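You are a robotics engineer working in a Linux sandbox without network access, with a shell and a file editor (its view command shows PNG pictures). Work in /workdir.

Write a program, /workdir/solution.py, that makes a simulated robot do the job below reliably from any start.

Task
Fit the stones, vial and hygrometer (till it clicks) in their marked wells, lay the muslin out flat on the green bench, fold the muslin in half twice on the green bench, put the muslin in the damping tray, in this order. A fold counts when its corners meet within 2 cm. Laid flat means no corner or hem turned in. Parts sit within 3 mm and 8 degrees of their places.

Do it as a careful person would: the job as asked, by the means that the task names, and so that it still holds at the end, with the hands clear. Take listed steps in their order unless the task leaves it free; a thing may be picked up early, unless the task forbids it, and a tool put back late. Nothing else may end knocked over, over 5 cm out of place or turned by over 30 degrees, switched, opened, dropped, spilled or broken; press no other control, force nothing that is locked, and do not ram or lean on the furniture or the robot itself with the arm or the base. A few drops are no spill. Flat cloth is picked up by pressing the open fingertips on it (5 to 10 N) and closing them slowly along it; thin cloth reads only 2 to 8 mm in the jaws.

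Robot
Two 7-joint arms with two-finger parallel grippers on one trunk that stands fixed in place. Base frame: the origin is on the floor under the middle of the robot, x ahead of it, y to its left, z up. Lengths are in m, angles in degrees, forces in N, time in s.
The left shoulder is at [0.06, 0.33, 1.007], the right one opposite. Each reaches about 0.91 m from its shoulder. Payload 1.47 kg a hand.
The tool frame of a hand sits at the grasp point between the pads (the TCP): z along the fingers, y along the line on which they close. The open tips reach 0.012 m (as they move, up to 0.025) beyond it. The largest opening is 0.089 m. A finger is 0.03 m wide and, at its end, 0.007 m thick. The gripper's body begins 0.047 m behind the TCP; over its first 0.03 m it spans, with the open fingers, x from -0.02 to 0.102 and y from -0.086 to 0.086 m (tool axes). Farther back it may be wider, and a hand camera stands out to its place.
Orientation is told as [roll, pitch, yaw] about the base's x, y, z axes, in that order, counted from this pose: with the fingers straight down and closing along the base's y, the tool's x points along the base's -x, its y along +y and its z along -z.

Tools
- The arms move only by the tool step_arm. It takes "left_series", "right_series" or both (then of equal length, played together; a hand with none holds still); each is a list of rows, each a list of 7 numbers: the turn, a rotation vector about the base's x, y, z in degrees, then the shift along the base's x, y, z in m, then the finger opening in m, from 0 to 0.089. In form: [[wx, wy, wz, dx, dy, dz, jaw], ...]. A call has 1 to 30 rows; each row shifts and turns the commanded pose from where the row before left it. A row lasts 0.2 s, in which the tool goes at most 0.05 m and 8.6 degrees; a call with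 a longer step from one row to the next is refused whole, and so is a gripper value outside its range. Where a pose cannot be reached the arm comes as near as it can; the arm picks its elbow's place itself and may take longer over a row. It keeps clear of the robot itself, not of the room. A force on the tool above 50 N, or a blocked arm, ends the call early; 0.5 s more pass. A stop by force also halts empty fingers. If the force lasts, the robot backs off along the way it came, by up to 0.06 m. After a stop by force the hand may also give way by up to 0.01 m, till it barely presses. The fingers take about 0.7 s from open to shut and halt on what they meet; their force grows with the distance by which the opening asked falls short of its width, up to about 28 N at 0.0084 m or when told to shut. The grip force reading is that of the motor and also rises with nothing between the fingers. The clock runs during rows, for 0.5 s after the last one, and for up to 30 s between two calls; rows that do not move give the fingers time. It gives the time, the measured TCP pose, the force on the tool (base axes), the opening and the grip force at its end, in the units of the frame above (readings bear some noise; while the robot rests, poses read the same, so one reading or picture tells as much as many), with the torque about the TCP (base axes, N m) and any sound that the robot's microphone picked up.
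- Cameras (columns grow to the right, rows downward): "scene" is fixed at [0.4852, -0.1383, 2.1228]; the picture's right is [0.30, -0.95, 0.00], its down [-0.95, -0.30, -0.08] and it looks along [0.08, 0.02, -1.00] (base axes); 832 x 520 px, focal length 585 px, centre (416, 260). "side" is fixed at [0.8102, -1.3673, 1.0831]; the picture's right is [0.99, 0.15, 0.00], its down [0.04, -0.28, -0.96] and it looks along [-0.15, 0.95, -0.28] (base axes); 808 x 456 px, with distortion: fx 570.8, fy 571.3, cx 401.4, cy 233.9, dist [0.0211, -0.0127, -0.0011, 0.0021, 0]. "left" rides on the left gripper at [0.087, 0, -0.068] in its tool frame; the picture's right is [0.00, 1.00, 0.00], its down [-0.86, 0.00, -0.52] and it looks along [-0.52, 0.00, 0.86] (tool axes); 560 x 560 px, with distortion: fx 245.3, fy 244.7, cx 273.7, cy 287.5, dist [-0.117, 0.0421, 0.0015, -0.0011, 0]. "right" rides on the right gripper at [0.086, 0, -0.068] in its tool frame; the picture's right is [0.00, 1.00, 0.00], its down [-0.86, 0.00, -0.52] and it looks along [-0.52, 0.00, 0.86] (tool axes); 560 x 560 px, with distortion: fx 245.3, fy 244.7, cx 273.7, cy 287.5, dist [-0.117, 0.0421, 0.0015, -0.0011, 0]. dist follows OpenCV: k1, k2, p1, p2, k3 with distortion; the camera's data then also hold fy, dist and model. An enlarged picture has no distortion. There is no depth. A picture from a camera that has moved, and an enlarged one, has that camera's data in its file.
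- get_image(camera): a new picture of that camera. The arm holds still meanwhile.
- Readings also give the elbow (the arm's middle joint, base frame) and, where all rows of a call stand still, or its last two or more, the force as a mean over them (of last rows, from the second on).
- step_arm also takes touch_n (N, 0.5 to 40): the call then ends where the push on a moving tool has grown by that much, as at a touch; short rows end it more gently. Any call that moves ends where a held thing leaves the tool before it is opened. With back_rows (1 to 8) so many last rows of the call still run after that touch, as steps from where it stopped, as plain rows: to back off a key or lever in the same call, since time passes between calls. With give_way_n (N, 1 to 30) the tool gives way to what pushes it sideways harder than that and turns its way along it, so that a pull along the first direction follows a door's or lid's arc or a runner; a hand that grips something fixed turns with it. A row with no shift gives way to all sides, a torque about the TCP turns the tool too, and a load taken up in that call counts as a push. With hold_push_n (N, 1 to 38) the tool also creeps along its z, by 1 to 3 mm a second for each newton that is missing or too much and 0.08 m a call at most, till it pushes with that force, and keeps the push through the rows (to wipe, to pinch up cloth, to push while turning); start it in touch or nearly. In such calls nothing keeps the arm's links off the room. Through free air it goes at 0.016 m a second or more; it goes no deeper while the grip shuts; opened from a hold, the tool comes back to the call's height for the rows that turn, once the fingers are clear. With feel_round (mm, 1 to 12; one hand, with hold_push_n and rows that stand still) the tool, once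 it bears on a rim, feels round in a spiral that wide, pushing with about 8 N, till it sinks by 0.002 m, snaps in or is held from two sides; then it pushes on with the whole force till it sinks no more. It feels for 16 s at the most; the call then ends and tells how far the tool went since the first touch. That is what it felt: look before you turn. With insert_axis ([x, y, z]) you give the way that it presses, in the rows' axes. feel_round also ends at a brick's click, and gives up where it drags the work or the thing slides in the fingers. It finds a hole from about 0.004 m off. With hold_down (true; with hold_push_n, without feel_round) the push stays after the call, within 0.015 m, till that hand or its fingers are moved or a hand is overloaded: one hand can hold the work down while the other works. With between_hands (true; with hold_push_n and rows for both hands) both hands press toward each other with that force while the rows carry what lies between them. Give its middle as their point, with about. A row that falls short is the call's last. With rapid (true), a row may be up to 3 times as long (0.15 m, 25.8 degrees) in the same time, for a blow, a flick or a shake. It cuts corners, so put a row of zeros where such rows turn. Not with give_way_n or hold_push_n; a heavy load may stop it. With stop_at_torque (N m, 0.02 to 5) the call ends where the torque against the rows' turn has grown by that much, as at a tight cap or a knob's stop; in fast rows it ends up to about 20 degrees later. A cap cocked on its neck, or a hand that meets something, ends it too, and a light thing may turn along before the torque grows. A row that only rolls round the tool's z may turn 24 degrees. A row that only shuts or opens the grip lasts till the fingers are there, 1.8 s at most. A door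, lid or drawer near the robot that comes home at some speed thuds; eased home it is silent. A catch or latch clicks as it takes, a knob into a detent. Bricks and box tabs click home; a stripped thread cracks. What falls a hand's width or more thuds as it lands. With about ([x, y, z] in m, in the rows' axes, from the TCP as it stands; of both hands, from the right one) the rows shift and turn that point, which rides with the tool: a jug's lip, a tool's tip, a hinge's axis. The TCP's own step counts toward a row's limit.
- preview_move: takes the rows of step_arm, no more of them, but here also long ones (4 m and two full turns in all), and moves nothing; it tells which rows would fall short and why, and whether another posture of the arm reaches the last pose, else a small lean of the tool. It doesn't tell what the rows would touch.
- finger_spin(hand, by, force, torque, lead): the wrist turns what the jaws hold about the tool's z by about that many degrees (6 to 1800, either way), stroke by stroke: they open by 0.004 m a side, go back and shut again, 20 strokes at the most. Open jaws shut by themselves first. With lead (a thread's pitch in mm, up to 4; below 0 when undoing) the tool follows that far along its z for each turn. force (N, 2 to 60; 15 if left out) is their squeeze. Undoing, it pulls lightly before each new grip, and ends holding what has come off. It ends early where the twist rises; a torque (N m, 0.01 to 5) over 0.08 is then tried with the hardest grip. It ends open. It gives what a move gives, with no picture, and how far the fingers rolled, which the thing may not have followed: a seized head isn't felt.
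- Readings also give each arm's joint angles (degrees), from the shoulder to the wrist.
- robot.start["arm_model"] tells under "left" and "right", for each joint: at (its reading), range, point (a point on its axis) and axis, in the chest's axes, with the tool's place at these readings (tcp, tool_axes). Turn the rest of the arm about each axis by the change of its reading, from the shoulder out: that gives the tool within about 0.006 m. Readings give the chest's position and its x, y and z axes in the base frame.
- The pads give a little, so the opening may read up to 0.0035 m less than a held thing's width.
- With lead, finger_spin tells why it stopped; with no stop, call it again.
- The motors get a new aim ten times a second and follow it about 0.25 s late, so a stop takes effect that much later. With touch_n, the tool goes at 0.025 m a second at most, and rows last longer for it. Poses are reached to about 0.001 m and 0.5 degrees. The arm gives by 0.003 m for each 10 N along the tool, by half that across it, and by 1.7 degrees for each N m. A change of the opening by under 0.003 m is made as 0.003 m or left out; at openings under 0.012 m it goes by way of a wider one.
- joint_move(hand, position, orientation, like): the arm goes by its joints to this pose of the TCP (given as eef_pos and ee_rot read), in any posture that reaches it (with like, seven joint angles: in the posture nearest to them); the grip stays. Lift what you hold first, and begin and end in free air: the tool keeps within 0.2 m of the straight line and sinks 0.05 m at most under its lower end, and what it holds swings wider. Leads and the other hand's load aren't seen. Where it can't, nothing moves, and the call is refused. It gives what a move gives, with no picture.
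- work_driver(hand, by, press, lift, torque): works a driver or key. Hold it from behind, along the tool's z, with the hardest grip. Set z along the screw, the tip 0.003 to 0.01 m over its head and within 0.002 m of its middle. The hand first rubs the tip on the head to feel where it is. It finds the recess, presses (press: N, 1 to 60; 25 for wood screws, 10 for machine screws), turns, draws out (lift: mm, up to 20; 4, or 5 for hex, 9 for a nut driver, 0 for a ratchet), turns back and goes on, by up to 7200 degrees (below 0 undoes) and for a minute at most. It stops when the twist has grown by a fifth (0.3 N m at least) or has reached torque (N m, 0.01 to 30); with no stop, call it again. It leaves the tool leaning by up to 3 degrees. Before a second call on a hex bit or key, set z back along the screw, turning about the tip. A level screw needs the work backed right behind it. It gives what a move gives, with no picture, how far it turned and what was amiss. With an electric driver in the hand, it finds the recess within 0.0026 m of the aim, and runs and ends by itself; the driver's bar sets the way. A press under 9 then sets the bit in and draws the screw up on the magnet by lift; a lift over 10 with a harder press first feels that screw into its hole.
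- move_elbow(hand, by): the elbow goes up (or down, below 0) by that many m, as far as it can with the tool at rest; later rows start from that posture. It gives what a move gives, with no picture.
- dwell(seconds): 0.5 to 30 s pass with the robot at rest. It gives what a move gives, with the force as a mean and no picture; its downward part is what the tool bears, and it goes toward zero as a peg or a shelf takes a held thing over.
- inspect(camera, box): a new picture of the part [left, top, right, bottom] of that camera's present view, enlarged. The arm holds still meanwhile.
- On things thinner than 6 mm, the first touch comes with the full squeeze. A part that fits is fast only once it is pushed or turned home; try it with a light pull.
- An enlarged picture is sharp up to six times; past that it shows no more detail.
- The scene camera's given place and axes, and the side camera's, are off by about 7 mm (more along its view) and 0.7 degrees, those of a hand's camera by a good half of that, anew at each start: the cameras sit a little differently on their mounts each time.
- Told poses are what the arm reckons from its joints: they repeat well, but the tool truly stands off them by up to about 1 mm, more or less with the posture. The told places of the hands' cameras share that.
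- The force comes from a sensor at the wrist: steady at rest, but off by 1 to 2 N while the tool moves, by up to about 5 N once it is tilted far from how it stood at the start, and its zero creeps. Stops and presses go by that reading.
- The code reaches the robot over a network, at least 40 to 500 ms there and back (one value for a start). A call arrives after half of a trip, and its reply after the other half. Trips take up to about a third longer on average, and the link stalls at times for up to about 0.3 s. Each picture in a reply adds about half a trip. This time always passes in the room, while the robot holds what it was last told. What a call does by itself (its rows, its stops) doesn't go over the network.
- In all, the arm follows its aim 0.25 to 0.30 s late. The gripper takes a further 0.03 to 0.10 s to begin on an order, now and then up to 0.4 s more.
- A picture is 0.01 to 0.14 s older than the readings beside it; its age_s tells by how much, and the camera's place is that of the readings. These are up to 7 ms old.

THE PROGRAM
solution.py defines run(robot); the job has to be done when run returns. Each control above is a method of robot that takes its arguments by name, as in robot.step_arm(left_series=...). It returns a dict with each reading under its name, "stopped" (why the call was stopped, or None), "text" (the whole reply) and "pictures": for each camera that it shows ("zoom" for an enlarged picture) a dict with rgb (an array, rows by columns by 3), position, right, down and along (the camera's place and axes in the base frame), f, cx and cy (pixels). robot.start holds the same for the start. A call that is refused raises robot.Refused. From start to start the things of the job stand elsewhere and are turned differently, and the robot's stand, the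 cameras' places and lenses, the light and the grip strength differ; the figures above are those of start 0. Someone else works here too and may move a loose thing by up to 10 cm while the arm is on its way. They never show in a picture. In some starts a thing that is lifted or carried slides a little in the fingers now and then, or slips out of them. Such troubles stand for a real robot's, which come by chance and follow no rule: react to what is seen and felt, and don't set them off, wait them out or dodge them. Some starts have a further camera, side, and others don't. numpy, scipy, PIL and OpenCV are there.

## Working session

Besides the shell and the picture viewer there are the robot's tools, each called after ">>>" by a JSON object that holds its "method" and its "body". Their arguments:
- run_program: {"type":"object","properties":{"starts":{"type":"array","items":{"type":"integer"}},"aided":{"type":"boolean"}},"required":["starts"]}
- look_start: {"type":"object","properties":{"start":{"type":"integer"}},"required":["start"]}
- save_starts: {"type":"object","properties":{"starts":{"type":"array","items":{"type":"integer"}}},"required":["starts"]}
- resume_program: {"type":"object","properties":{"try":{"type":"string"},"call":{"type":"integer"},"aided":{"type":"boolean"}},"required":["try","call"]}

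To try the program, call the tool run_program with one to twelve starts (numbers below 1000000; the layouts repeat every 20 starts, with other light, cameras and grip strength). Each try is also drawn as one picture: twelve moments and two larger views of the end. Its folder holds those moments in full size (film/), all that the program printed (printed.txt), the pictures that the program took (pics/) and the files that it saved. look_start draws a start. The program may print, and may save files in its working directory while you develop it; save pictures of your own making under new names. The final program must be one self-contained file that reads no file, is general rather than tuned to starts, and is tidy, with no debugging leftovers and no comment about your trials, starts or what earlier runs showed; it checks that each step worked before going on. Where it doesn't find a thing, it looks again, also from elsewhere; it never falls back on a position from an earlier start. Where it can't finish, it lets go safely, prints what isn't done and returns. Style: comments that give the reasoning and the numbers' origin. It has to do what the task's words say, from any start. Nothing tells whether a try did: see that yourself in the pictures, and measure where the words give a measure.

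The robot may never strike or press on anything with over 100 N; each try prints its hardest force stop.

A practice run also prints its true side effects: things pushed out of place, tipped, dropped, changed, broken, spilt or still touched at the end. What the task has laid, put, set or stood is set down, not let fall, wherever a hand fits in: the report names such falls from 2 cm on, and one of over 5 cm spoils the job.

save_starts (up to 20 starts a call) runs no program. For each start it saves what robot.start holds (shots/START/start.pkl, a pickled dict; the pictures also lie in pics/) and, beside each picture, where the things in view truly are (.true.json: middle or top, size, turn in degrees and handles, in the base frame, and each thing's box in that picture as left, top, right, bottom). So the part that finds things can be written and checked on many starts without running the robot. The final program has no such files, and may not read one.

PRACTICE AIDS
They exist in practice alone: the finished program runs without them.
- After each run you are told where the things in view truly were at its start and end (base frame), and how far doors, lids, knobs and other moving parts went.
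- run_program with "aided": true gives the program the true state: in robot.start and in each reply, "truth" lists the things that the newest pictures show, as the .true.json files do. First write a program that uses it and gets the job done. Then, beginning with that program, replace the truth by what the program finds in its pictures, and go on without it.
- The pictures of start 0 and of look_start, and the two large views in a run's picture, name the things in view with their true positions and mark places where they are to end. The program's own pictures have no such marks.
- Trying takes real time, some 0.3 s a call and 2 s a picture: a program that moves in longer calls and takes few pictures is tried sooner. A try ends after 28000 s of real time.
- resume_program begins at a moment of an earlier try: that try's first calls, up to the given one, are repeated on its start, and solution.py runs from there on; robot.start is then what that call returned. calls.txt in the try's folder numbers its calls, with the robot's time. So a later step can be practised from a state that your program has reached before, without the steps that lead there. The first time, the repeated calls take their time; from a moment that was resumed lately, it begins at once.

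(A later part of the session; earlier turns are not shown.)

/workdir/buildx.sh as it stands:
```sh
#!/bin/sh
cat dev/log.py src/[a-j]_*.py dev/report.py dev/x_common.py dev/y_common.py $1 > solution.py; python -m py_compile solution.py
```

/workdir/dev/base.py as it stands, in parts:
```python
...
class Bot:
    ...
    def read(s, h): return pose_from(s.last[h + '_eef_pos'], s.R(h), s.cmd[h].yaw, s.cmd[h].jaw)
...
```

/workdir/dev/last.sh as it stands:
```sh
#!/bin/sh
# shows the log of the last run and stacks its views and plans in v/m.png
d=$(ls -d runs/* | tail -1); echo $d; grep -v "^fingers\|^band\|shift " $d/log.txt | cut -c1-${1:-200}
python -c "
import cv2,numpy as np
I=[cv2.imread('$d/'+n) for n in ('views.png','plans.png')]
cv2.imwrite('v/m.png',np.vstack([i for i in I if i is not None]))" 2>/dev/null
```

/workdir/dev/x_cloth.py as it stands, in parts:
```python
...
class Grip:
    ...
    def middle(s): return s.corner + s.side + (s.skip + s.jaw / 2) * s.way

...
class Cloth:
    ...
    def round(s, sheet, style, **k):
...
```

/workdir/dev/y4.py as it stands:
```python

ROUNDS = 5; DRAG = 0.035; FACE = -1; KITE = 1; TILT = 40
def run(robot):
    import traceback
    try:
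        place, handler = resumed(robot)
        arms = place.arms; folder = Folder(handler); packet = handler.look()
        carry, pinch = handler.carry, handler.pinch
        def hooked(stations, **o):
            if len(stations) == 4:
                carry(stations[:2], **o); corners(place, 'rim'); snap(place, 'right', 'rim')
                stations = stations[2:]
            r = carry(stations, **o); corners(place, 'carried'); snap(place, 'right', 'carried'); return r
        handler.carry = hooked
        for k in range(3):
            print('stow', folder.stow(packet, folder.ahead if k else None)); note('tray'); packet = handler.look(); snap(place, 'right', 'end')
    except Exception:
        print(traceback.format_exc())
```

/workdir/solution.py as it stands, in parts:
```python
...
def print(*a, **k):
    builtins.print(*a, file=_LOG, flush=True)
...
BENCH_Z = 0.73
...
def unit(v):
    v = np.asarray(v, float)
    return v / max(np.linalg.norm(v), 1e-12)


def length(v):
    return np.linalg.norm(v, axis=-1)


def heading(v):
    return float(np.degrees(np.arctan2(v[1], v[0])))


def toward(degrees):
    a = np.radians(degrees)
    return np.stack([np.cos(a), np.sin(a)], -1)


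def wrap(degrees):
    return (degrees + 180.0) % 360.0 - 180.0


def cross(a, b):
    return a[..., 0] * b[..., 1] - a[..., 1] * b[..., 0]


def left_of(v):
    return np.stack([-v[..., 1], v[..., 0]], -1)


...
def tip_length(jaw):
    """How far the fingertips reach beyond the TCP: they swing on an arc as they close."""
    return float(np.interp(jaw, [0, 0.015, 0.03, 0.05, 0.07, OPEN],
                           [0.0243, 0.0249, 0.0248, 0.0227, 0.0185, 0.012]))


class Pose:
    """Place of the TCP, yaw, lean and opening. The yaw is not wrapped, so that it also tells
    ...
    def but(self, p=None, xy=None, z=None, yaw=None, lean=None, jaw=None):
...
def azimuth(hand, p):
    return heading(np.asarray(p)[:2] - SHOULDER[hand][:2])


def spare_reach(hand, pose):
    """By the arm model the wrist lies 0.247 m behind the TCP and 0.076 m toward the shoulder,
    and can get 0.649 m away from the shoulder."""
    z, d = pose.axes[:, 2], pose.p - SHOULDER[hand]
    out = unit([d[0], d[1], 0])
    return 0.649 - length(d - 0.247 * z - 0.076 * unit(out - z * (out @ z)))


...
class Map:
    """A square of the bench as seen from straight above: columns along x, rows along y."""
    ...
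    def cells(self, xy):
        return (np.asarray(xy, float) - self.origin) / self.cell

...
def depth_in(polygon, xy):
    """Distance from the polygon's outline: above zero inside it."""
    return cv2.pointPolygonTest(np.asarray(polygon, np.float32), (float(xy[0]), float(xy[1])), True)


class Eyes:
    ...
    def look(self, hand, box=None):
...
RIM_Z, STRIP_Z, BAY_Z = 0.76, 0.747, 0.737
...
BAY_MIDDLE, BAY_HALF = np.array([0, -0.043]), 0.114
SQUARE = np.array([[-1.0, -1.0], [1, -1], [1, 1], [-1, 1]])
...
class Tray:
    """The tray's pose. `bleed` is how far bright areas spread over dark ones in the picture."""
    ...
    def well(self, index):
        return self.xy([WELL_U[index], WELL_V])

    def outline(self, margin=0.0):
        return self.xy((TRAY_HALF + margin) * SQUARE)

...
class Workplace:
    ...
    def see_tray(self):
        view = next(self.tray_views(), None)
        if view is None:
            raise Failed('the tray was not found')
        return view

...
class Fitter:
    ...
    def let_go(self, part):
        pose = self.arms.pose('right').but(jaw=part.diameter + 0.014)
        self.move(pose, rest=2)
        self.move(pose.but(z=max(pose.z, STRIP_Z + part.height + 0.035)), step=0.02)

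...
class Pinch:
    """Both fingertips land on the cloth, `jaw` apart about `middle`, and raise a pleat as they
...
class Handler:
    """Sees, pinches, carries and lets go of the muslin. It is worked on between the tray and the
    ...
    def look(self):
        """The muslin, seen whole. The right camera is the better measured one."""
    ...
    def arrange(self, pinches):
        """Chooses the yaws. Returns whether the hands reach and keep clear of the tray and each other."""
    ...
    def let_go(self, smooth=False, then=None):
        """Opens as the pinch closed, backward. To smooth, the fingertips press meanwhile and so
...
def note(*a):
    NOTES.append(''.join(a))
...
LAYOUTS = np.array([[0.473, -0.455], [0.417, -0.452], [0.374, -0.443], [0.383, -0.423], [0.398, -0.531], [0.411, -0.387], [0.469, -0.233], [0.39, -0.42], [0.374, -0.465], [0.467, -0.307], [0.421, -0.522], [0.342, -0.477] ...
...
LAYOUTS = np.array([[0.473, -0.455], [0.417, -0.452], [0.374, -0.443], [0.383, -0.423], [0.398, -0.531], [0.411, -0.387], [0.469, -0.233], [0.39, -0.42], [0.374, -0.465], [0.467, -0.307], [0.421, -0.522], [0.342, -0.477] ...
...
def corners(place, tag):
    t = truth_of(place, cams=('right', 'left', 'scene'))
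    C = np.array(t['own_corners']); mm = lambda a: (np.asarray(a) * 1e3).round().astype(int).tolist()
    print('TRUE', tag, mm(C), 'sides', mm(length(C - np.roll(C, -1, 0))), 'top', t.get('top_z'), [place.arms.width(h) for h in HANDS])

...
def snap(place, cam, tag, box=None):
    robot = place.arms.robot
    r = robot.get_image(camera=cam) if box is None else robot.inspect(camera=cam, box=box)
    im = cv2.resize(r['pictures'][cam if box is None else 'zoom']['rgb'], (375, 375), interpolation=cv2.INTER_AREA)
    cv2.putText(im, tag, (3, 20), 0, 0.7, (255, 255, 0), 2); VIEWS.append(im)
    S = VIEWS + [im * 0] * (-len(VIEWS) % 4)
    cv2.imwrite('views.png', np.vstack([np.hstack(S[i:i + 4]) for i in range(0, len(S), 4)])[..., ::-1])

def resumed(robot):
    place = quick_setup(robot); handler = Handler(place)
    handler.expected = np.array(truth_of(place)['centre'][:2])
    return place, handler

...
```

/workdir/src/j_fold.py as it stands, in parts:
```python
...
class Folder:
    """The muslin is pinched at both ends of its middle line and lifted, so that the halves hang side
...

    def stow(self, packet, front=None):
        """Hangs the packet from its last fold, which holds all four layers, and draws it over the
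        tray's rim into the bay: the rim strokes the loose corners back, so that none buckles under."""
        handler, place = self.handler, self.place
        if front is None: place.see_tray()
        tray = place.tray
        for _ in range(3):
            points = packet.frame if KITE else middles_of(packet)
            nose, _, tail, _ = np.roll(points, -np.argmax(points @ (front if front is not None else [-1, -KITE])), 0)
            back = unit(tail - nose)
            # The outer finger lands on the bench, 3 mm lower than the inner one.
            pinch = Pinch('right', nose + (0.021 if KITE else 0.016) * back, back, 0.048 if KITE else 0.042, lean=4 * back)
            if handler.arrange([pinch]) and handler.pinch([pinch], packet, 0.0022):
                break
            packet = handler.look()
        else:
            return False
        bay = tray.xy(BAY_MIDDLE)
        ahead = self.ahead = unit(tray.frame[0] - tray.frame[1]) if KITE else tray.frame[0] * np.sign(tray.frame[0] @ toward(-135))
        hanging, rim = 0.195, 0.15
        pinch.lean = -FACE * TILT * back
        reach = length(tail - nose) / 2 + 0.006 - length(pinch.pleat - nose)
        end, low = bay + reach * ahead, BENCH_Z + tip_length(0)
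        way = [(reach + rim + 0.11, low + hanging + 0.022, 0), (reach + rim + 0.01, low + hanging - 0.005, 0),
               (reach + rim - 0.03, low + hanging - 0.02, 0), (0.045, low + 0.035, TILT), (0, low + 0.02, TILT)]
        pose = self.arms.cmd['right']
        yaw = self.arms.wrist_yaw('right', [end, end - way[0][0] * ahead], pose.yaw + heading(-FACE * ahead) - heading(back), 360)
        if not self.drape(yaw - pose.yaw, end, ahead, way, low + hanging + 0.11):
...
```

View /workdir/v/m.png

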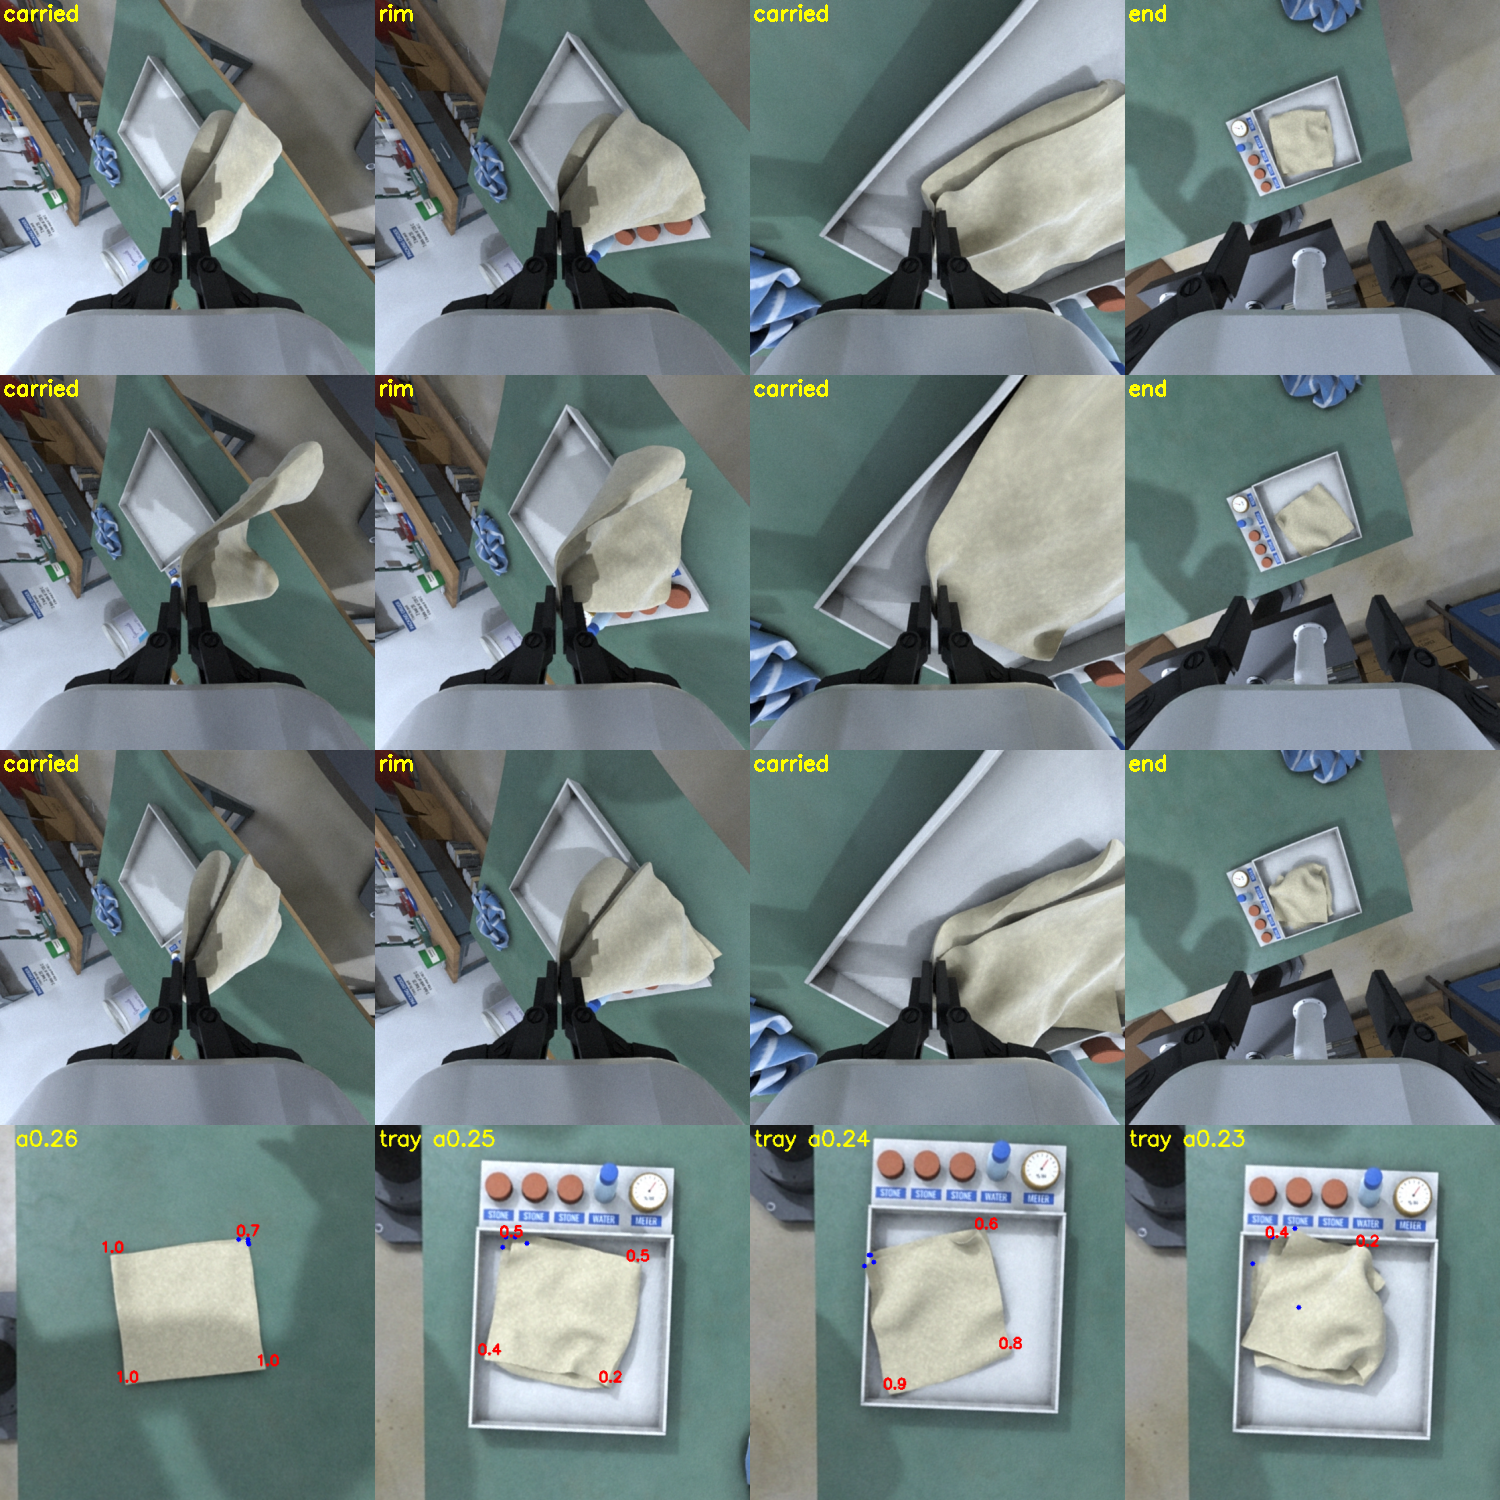

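```bash
cd /workdir; python - <<'E'
p='src/j_fold.py'; s=open(p).read()
s=s.replace("nose + (0.021 if KITE else 0.016) * back, back, 0.048 if KITE else 0.042, lean=4 * back)","nose + 0.043 * back, back, 0.054)")
s=s.replace("hanging, rim = 0.195, 0.15","hanging, rim = 0.185, 0.15")
open(p,'w').write(s)
E
sed -i 's/FACE = -1; KITE = 1; TILT = 40/FACE = 1; KITE = 1; TILT = 0/' dev/y4.py; ./buildx.sh dev/y4.py
```

```text
(no output)
```

>>> {"method": "resume_program", "body": {"try": "029_start300", "call": 307, "aided": true}}

```text
start 300: the program ran to its end; ended at 663 s after 90 calls; force stops 0; side effects: none; picture: runs/034_start300/film.png
truly, at the start (base frame, m): damping tray middle [0.473, -0.455, 0.745], turned -3.0 degrees; clay stone middle [0.413, -0.562, 0.749], turned 177.0 degrees; clay stone middle [0.416, -0.494, 0.749], turned 177.0 degrees; clay stone middle [0.419, -0.427, 0.749], turned 177.0 degrees; water vial middle [0.528, -0.458, 0.774], turned 177.0 degrees; hygrometer middle [0.523, -0.558, 0.748], turned -3.0 degrees; muslin middle [0.637, 0.291, 0.752], its own corners [[0.654, 0.315, 0.734], [0.727, 0.339, 0.746], [0.583, 0.263, 0.768], [0.489, 0.279, 0.734]], 21% lying open; green bench top [0.68, -0.18, 0.73], turned -90.0 degrees; damper top [0.471, -0.498, 0.737], turned -3.0 degrees
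truly, at the end (base frame, m): damping tray middle [0.473, -0.455, 0.745], turned -3.0 degrees; clay stone middle [0.471, -0.324, 0.749], turned 177.0 degrees; clay stone middle [0.428, -0.321, 0.749], turned -176.0 degrees; clay stone middle [0.383, -0.32, 0.749], turned 177.0 degrees; water vial middle [0.514, -0.326, 0.774], turned 177.0 degrees; hygrometer middle [0.567, -0.329, 0.748], turned -3.0 degrees; muslin middle [0.476, -0.501, 0.749], its own corners [[0.466, -0.407, 0.742], [0.458, -0.397, 0.738], [0.374, -0.449, 0.738], [0.371, -0.467, 0.738]], 25% lying open; green bench top [0.68, -0.18, 0.73], turned -90.0 degrees; damper top [0.471, -0.498, 0.737], turned -3.0 degrees
```

```bash
cd /workdir; dev/last.sh
```

```text
runs/034_start300
LOOK 1  t527 a0.26 0.26 size [168, 174, 180, 181] gaps [0, 1, 6, 2] dent 1 true [2, 4, 6, 12, 13, 14]
   fit 199 0.81 0.34
   widths [0.0019] [[0.446, 0.046]] [140]
LOOK 2  t553 a0.26 0.27 size [160, 184, 176, 189] gaps [6, 10, 5, 7] dent 2 true [4, 12, 12, 12, 16, 18]
   widths [0.0027] [[0.442, 0.039]] [144]
TRUE carried [[291, -264, 794], [318, -274, 781], [255, -321, 743], [244, -336, 742]] sides [32, 87, 19, 100] top 0.965 [0.087, 0.0027]
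TRUE rim [[375, -350, 760], [396, -350, 749], [304, -372, 731], [299, -397, 731]] sides [24, 96, 25, 94] top 0.923 [0.087, 0.0027]
TRUE carried [[417, -413, 758], [424, -393, 738], [342, -428, 766], [342, -442, 768]] sides [29, 93, 14, 81] top 0.783 [0.087, 0.0027]
stow True
LOOK 3 tray t590 a0.23 0.24 size [185, 143, 159, 182] gaps [12, 11, 15, 10] dent 10 true [15, 27, 73, 77, 93, 99]
   widths [0.003] [[0.501, -0.524]] [242]
TRUE rim [[414, -360, 900], [412, -365, 889], [341, -406, 843], [328, -441, 840]] sides [12, 94, 37, 133] top 1.065 [0.087, 0.003]
TRUE carried [[331, -265, 811], [328, -270, 801], [250, -299, 755], [234, -333, 750]] sides [12, 95, 38, 133] top 0.977 [0.087, 0.003]
TRUE rim [[417, -358, 771], [414, -359, 761], [316, -374, 731], [299, -412, 731]] sides [10, 104, 42, 136] top 0.935 [0.087, 0.003]
TRUE carried [[482, -411, 739], [471, -403, 738], [369, -425, 738], [359, -445, 738]] sides [14, 104, 22, 128] top 0.793 [0.087, 0.003]
stow True
LOOK 4 tray t627 a0.24 0.25 size [165, 160, 164, 192] gaps [16, 19, 24, 9] dent 11 true [14, 24, 104, 114, 119, 127]
   widths [0.0027] [[0.498, -0.556]] [226]
TRUE carried [[324, -268, 815], [326, -270, 803], [233, -309, 769], [248, -354, 770]] sides [12, 106, 47, 123] top 0.977 [0.087, 0.0027]
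TRUE rim [[417, -368, 774], [417, -371, 761], [323, -401, 731], [326, -441, 734]] sides [13, 103, 40, 123] top 0.935 [0.087, 0.0027]
TRUE carried [[465, -410, 742], [456, -400, 738], [373, -450, 738], [370, -466, 739]] sides [14, 97, 16, 110] top 0.791 [0.087, 0.0027]
stow True
LOOK 5 tray t662 a0.24 0.25 size [169, 154, 225, 144] gaps [46, 11, 23, 0] dent 27 true [13, 18, 99, 101, 112, 112]
```

View /workdir/v/m.png

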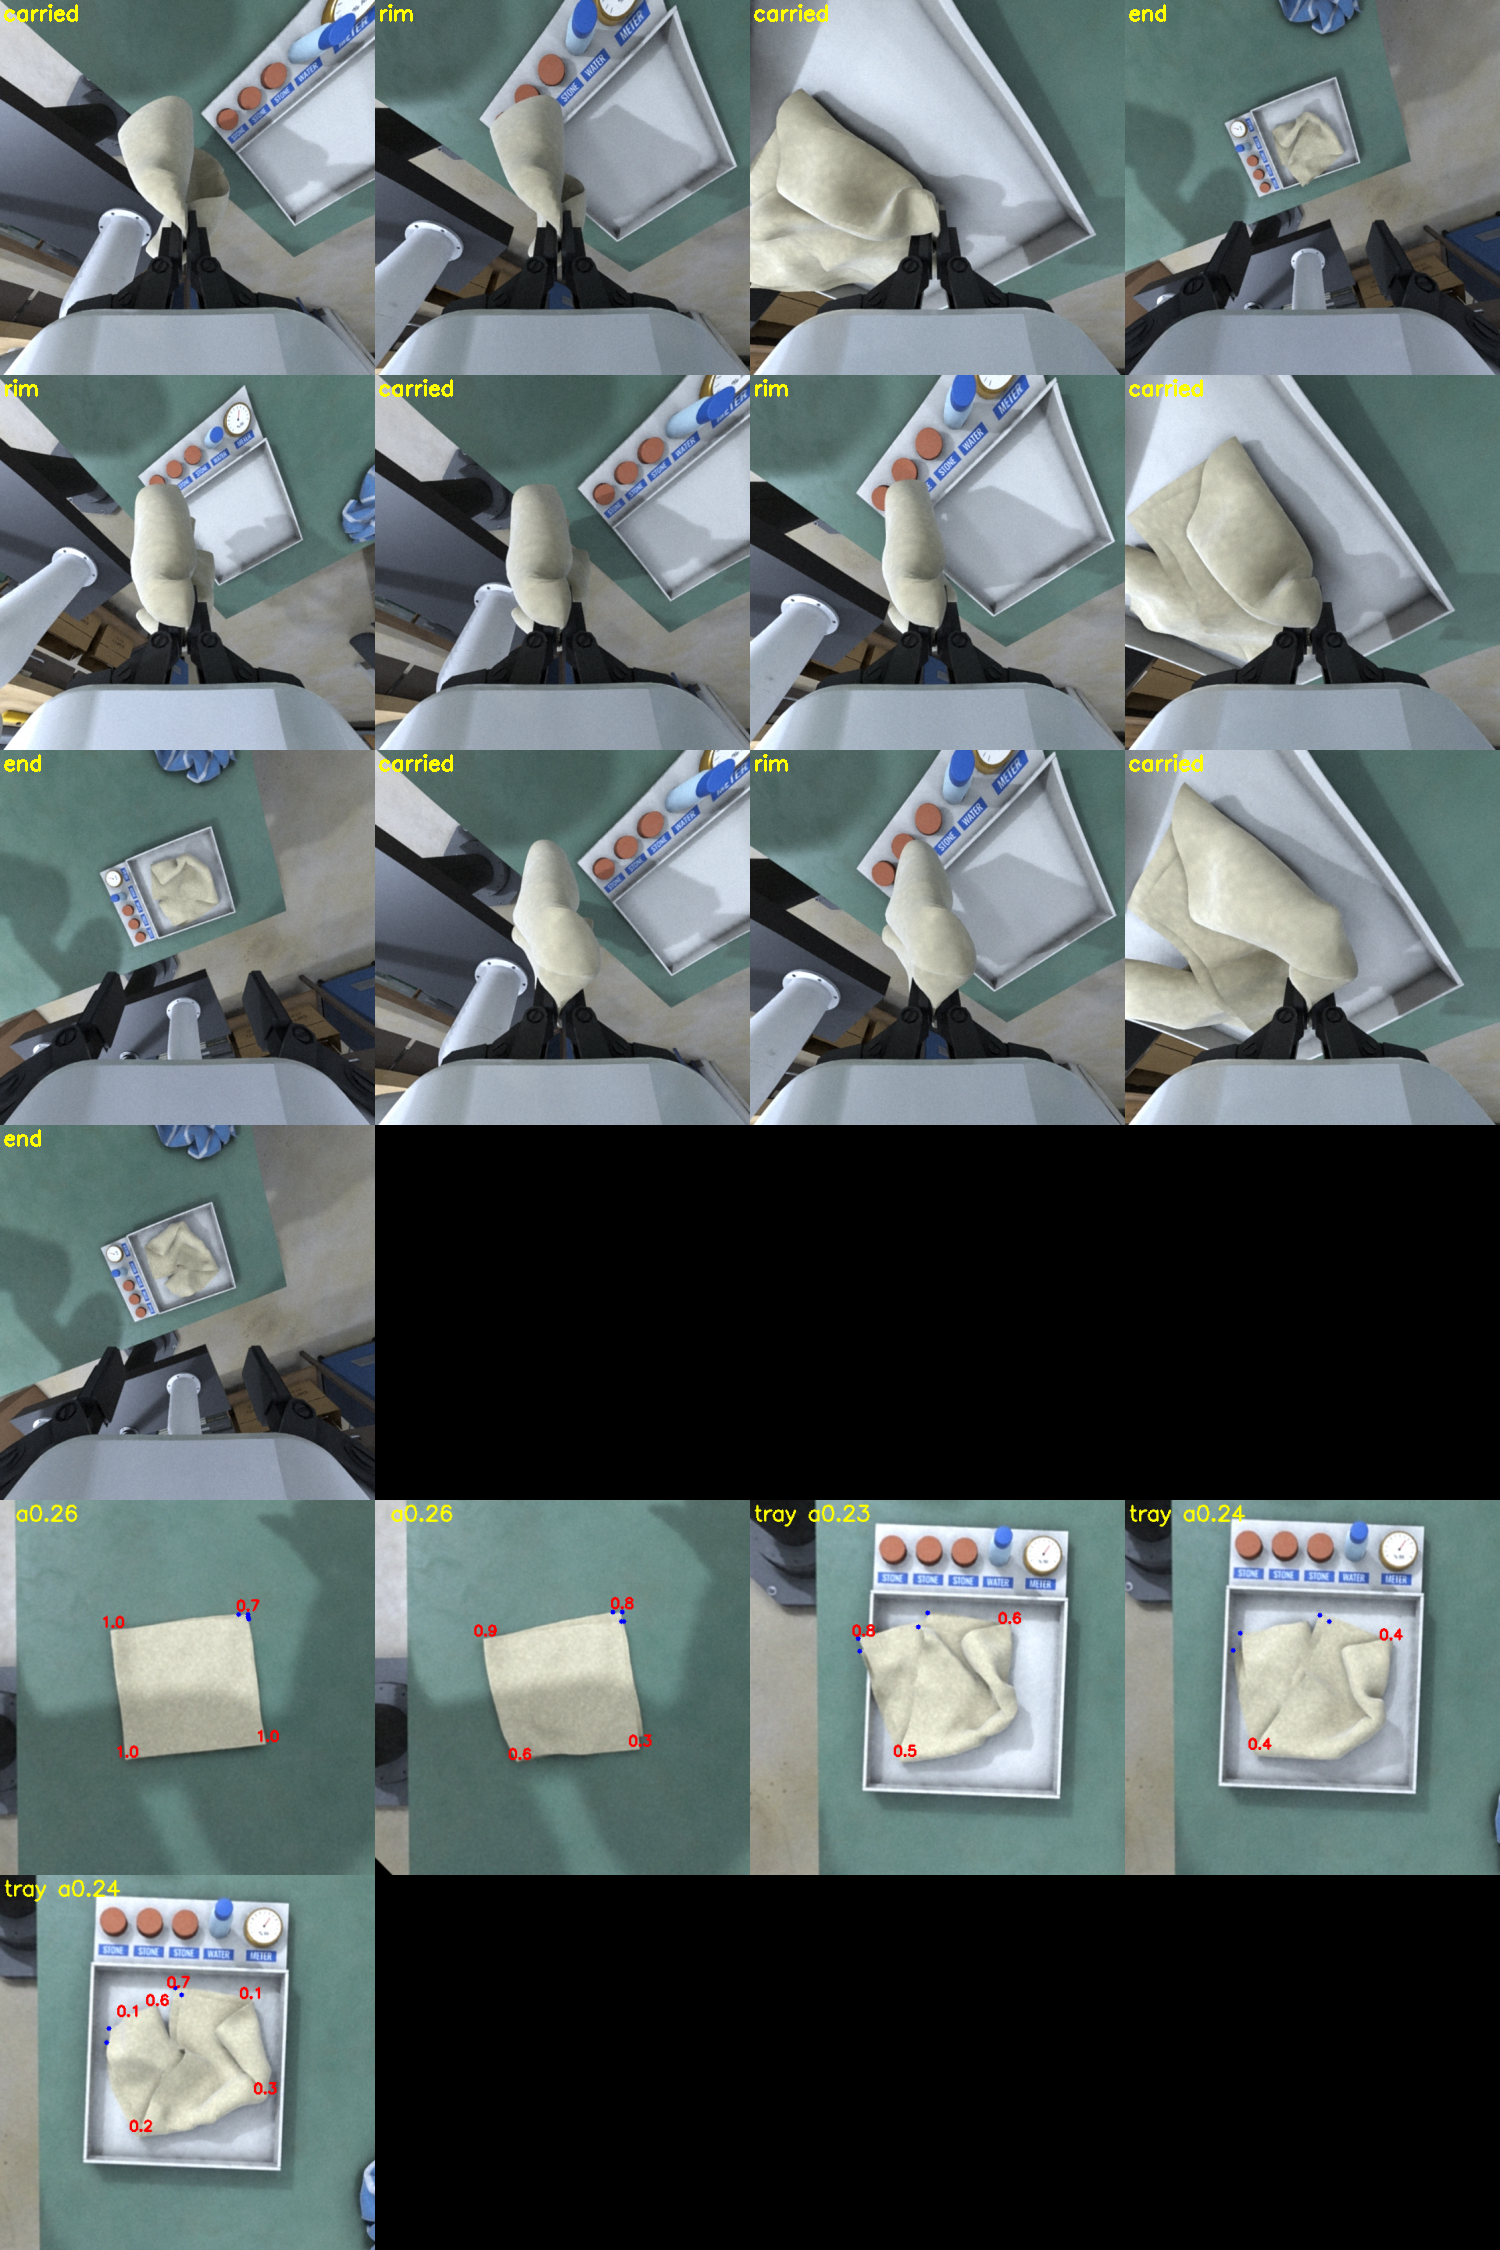

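```bash
cd /workdir; python - <<'E'
p='src/j_fold.py'; s=open(p).read()
i=s.index('    def stow(self, packet')
s=s[:i]+'''    def way_to_bay(self, nose, tail):
        """Stations (place, height of the fingertips) for the packet's nose, in along the bay's diagonal
        that comes from the far left. Its side corners reach 0.12 m out and have to miss the vial."""
        tray = self.place.tray
        bay, vial = tray.xy(BAY_MIDDLE), tray.well(3)
        ahead = max(SQUARE @ tray.frame / 2 ** 0.5, key=lambda diagonal: diagonal @ toward(-120))
        beside = cross(ahead, vial - bay)
        aside = -np.sign(beside) * left_of(ahead) * max(0.145 - abs(beside), 0) * ((vial - bay) @ ahead < 0)
        # The pinch lies 45 mm behind the nose, and the packet is to end in the bay's middle.
        end = length(tail - nose) / 2 - 0.04
        return [(bay + along * ahead + part * aside, height) for along, part, height in
                ((-0.37, 1, 0.06), (-0.1, 1, 0.06), (0.03, 0, 0.04), (end, -0.2, 0.022))]

    def stow(self, packet):
        """Takes the packet by its nose, the corner where the folds meet, and tows it over the bench and
        the rim into the bay. If it hung free, its layers would fan out."""
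        handler, arms = self.handler, self.arms
        self.place.see_tray()
        for _ in range(3):
            nose, _, tail, _ = np.roll(packet.frame, -np.argmin(packet.frame.sum(1)), 0)
            back = unit(tail - nose)
            # The outer finger lands on the bench, 3 mm lower than the inner one, and so gathers all layers.
            pinch = Pinch('right', nose + 0.02 * back, back, 0.05, lean=4 * back)
            if not handler.arrange([pinch]):
                return False
            pinch.yaw = heading(back) + 90
            if handler.pinch([pinch], packet, 0.0022):
                break
            packet = handler.look()
        else:
            return False
        pose, stations = arms.cmd['right'], []
        xy, height, rear = pose.xy, 0.06, pose.xy + 0.12 * back
        for goal, level in self.way_to_bay(nose, tail):
            for part in np.linspace(0, 1, 2 + int(length(goal - xy) / 0.03))[1:]:
                # The packet follows like a trailer 0.12 m long, and the hand turns with it.
                here = xy + part * (goal - xy)
                rear = here + 0.12 * unit(rear - here)
                z = BENCH_Z + tip_length(0) + height + part * (level - height)
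                stations.append({'right': Pose([*here, z], pose.yaw + wrap(heading(rear - here) - heading(back)))})
            xy, height = goal, level
        if not handler.carry([{'right': pose.but(z=stations[0]['right'].z)}] + stations, step=0.016):
            return False
        pinch.floor = BAY_Z
        handler.let_go(smooth=True)
        handler.expected = self.place.tray.xy(BAY_MIDDLE)
        return True
'''
open(p,'w').write(s)
open('dev/y4.py','w').write('''
ROUNDS = 5; DRAG = 0.035
def run(robot):
    import traceback
    try:
        place, handler = resumed(robot)
        arms = place.arms; folder = Folder(handler); packet = handler.look()
        carry, pinch = handler.carry, handler.pinch
        def hooked(stations, **o):
            for k in range(0, len(stations), 4):
                r = carry(stations[k:k + 4], **o); corners(place, 'tow'); snap(place, 'scene', 'tow', [280, 60, 640, 420])
            return r
        handler.carry = hooked
        print('stow', folder.stow(packet)); note('tray'); packet = handler.look(); snap(place, 'right', 'end')
    except Exception:
        print(traceback.format_exc())
''')
open('dev/t17.py','w').write('''
import os; src=open('solution.py').read(); os.makedirs('/tmp/mock',exist_ok=True); os.chdir('/tmp/mock'); exec(src); from builtins import print
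YAW=[-3,-1,-172,-22,-9,-176,-89,163,19,57,7,-172,-1,-164,-168,99,161,-82,159,-84]
BX=[.68,.58,.58,.58,.63,.58,.68,.58,.58,.63,.58,.58,.58,.63,.58,.63,.58,.68,.58,.63]; BY=[-.18,-.18,-.18,-.18,-.23,-.13,-.08,-.18,-.18,-.13,-.23,-.23,-.18,-.13,-.23,-.13,-.18,-.23,-.23,-.13]
T=[]
for k in range(20):
    class O: pass
    place=O(); place.tray=Tray(*LAYOUTS[k],YAW[k]); x,y=BX[k],BY[k]; place.arms=place.eyes=None
    place.bench=np.array([[x-.39,y-.59],[x+.39,y-.59],[x+.39,y+.36],[x+.16,y+.59],[x-.39,y+.59]])
    h=Handler(place); f=Folder(h); nose=np.array([h.near+0.085,h.middle-0.085]); tail=nose+[0.168,0.177]; back=unit(tail-nose)
    xy=nose+0.045*back; rear=xy+0.12*back; plan=Map([0.55,-0.18],0.6,0.004); im=np.zeros((300,300,3),np.uint8); D=lambda P,c: cv2.polylines(im,[plan.cells(P).astype(np.int32)],True,c)
    D(place.bench,(0,120,0)); clear=1; spare=1; yaws=[]
    for goal,level in f.way_to_bay(nose,tail):
        for part in np.linspace(0,1,2+int(length(goal-xy)/0.03))[1:]:
            here=xy+part*(goal-xy); b=unit(rear-here); rear=here+0.12*b; c=here+0.07*b
            P=np.array([c-0.115*b,c+0.121*left_of(b),c+0.121*b,c-0.121*left_of(b)]); D(P,(90,90,90)); clear=min(clear,-depth_in(P,h.vial)-0.013)
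            spare=min(spare,spare_reach('right',Pose([*here,0.815],0))); yaws.append(heading(b)%360+90-azimuth('right',here))
        xy=goal
    D(P,(0,255,255)); D(place.tray.outline(),(255,255,255)); cv2.circle(im,tuple(map(int,plan.cells(h.vial))),3,(255,100,0),-1); T.append(im[::-1])
    print(k,'middle %.2f near %.2f room %.2f vial %.3f spare %.3f yaw'%(h.middle,h.near,h.room,clear,spare),round(min(yaws)),round(max(yaws)))
cv2.imwrite('/workdir/v/m.png',np.vstack([np.hstack(T[i:i+5]) for i in range(0,20,5)]))
''')
E
./buildx.sh dev/y4.py; python dev/t17.py
```

```text
band -0.211 0.39 middle 0.089 near 0.33
0 middle 0.09 near 0.33 room 0.60 vial 0.001 spare 0.004 yaw 110 219
band -0.207 0.39 middle 0.092 near 0.3
1 middle 0.09 near 0.30 room 0.60 vial 0.000 spare 0.065 yaw 107 215
band -0.218 0.39 middle 0.086 near 0.3
2 middle 0.09 near 0.30 room 0.61 vial 0.071 spare 0.146 yaw 107 187
band -0.173 0.39 middle 0.1 near 0.3
3 middle 0.10 near 0.30 room 0.56 vial -0.006 spare 0.056 yaw 106 218
band -0.292 0.34 middle 0.024 near 0.3
4 middle 0.02 near 0.30 room 0.63 vial 0.001 spare 0.061 yaw 113 222
band -0.171 0.44 middle 0.1 near 0.3
5 middle 0.10 near 0.30 room 0.61 vial 0.071 spare 0.075 yaw 107 200
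band -0.069 0.49 middle 0.141 near 0.33
6 middle 0.14 near 0.33 room 0.56 vial 0.027 spare 0.002 yaw 104 199
band -0.177 0.39 middle 0.1 near 0.3
7 middle 0.10 near 0.30 room 0.57 vial 0.071 spare 0.042 yaw 107 215
band -0.215 0.39 middle 0.088 near 0.3
8 middle 0.09 near 0.30 room 0.60 vial 0.002 spare 0.172 yaw 107 193
band -0.061 0.44 middle 0.149 near 0.3
9 middle 0.15 near 0.30 room 0.50 vial 0.008 spare 0.167 yaw 101 190
band -0.273 0.34 middle 0.034 near 0.3
10 middle 0.03 near 0.30 room 0.61 vial -0.000 spare 0.091 yaw 112 216
band -0.252 0.34 middle 0.044 near 0.3
11 middle 0.04 near 0.30 room 0.59 vial 0.071 spare 0.188 yaw 111 182
band -0.23 0.39 middle 0.08 near 0.3
12 middle 0.08 near 0.30 room 0.62 vial 0.001 spare 0.053 yaw 109 217
band -0.032 0.44 middle 0.178 near 0.3
13 middle 0.18 near 0.30 room 0.47 vial 0.071 spare 0.035 yaw 99 179
band -0.245 0.34 middle 0.047 near 0.3
14 middle 0.05 near 0.30 room 0.59 vial 0.071 spare 0.181 yaw 110 184
band -0.093 0.44 middle 0.117 near 0.3
15 middle 0.12 near 0.30 room 0.53 vial 0.060 spare -0.060 yaw 104 222
band -0.09 0.39 middle 0.12 near 0.3
16 middle 0.12 near 0.30 room 0.48 vial 0.072 spare -0.004 yaw 105 217
band -0.202 0.34 middle 0.069 near 0.33
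17 middle 0.07 near 0.33 room 0.54 vial 0.024 spare 0.061 yaw 111 204
band -0.148 0.34 middle 0.096 near 0.3
18 middle 0.10 near 0.30 room 0.49 vial 0.072 spare -0.030 yaw 107 224
band -0.122 0.44 middle 0.1 near 0.3
19 middle 0.10 near 0.30 room 0.56 vial 0.026 spare 0.043 yaw 106 204
```

View /workdir/v/m.png

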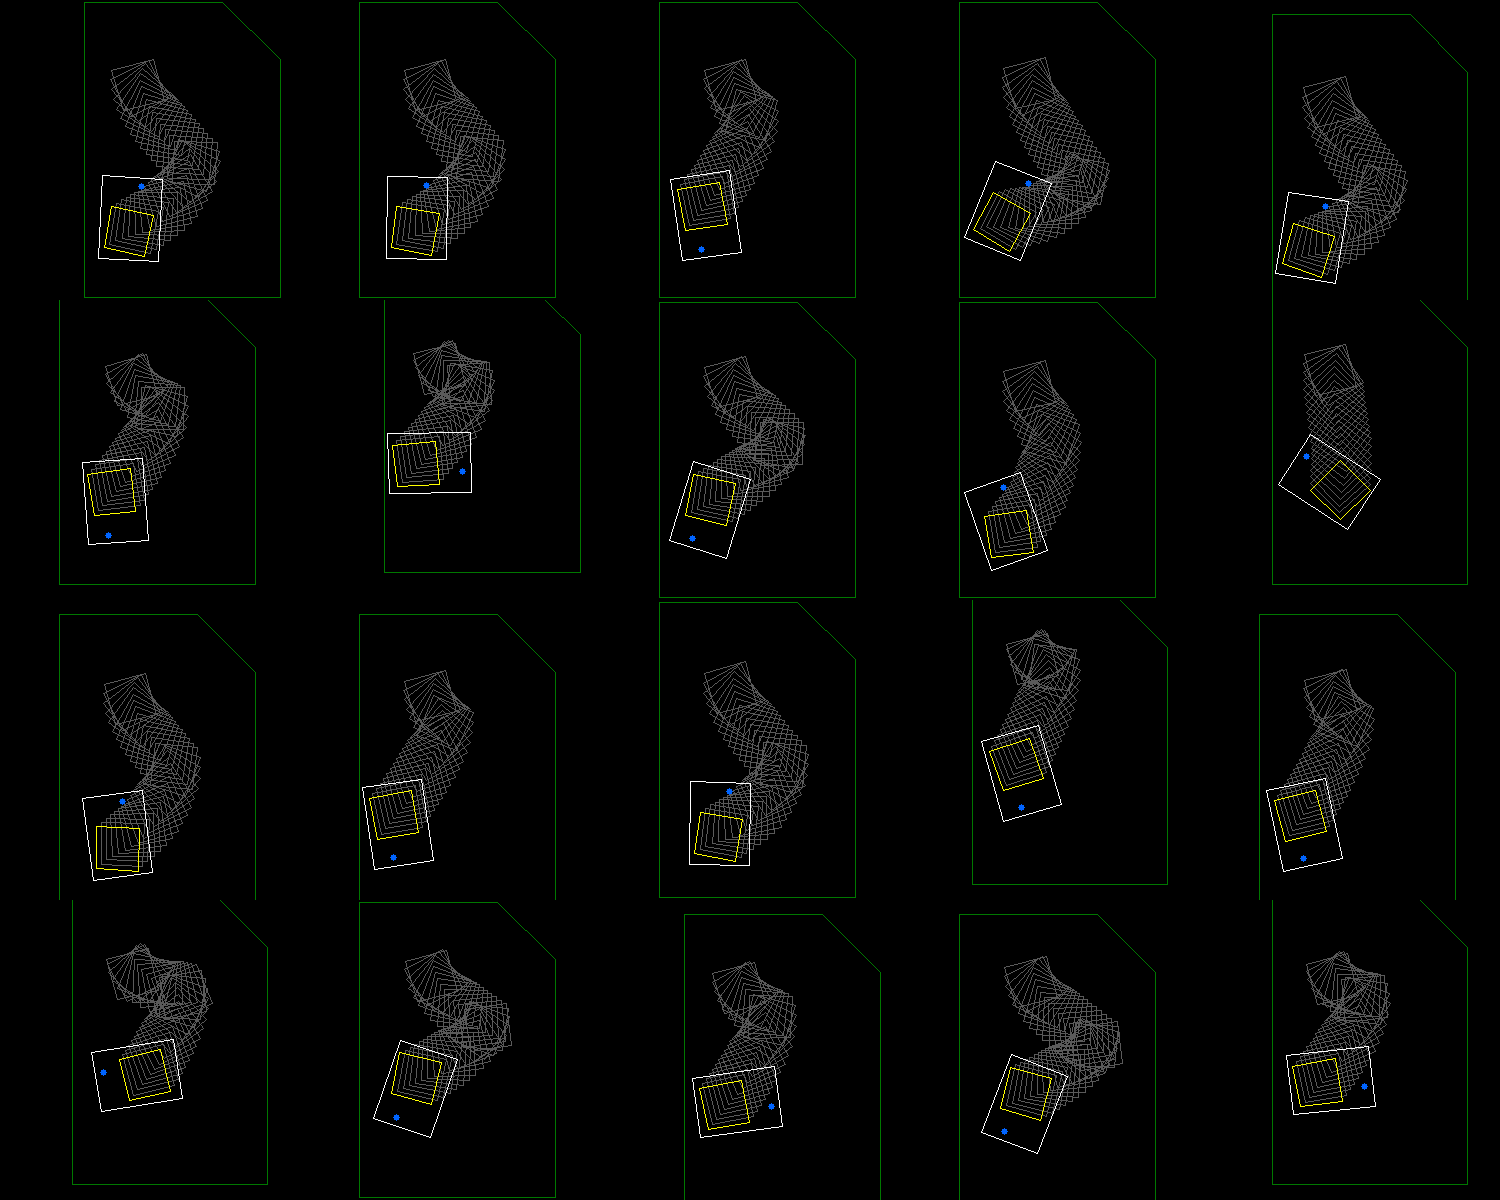

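```bash
cd /workdir; ls; wc -l src/*; cat build.sh buildx.sh; cat dev/y4.py; cat dev/run2.py
```

```text
__pycache__
build.sh
buildx.sh
dev
pics
runs
shots
solution.py
src
start0
v
  240 src/a_arms.py
  181 src/b_eyes.py
  139 src/c_tray.py
   43 src/d_parts.py
   95 src/e_bench.py
  168 src/f_fit.py
   96 src/g_sheet.py
  238 src/h_cloth.py
  178 src/i_flatten.py
  154 src/j_fold.py
 1532 total
#!/bin/sh
cat dev/log.py src/[a-j]_*.py dev/report.py ${1:-dev/run2.py} > solution.py
#!/bin/sh
cat dev/log.py src/[a-j]_*.py dev/report.py dev/x_common.py dev/y_common.py $1 > solution.py; python -m py_compile solution.py

ROUNDS = 5; DRAG = 0.035
def run(robot):
    import traceback
    try:
        place, handler = resumed(robot)
        arms = place.arms; folder = Folder(handler); packet = handler.look()
        carry, pinch = handler.carry, handler.pinch
        def hooked(stations, **o):
            for k in range(0, len(stations), 4):
                r = carry(stations[k:k + 4], **o); corners(place, 'tow'); snap(place, 'scene', 'tow', [280, 60, 640, 420])
            return r
        handler.carry = hooked
        print('stow', folder.stow(packet)); note('tray'); packet = handler.look(); snap(place, 'right', 'end')
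    except Exception:
        print(traceback.format_exc())

ROUNDS = 16
def run(robot):
    import traceback
    try:
        place = Workplace(robot)
        place.survey()
        place.calibrate()
        L = layout(place)
        print('layout', L)
        Fitter(place).run()
        place.see_tray()
        handler = Handler(place)
        sheet = Flattener(handler).run()
        folder = Folder(handler)
        packet = folder.fold_twice(sheet)
        if packet is not None:
            print('stow', folder.stow(packet)); note('tray')
            handler.look_at('right', place.tray.centre)
            v = place.eyes.zoom('right', at_height(place.tray.centre, BAY_Z), 0.24)
            report(handler, v, Sheet(evenly(evenly(place.tray.xy(BAY_MIDDLE + BAY_HALF * SQUARE).repeat(20, 0)))), BAY_Z)
        handler.travel({})
    except Exception:
        print(traceback.format_exc())
```

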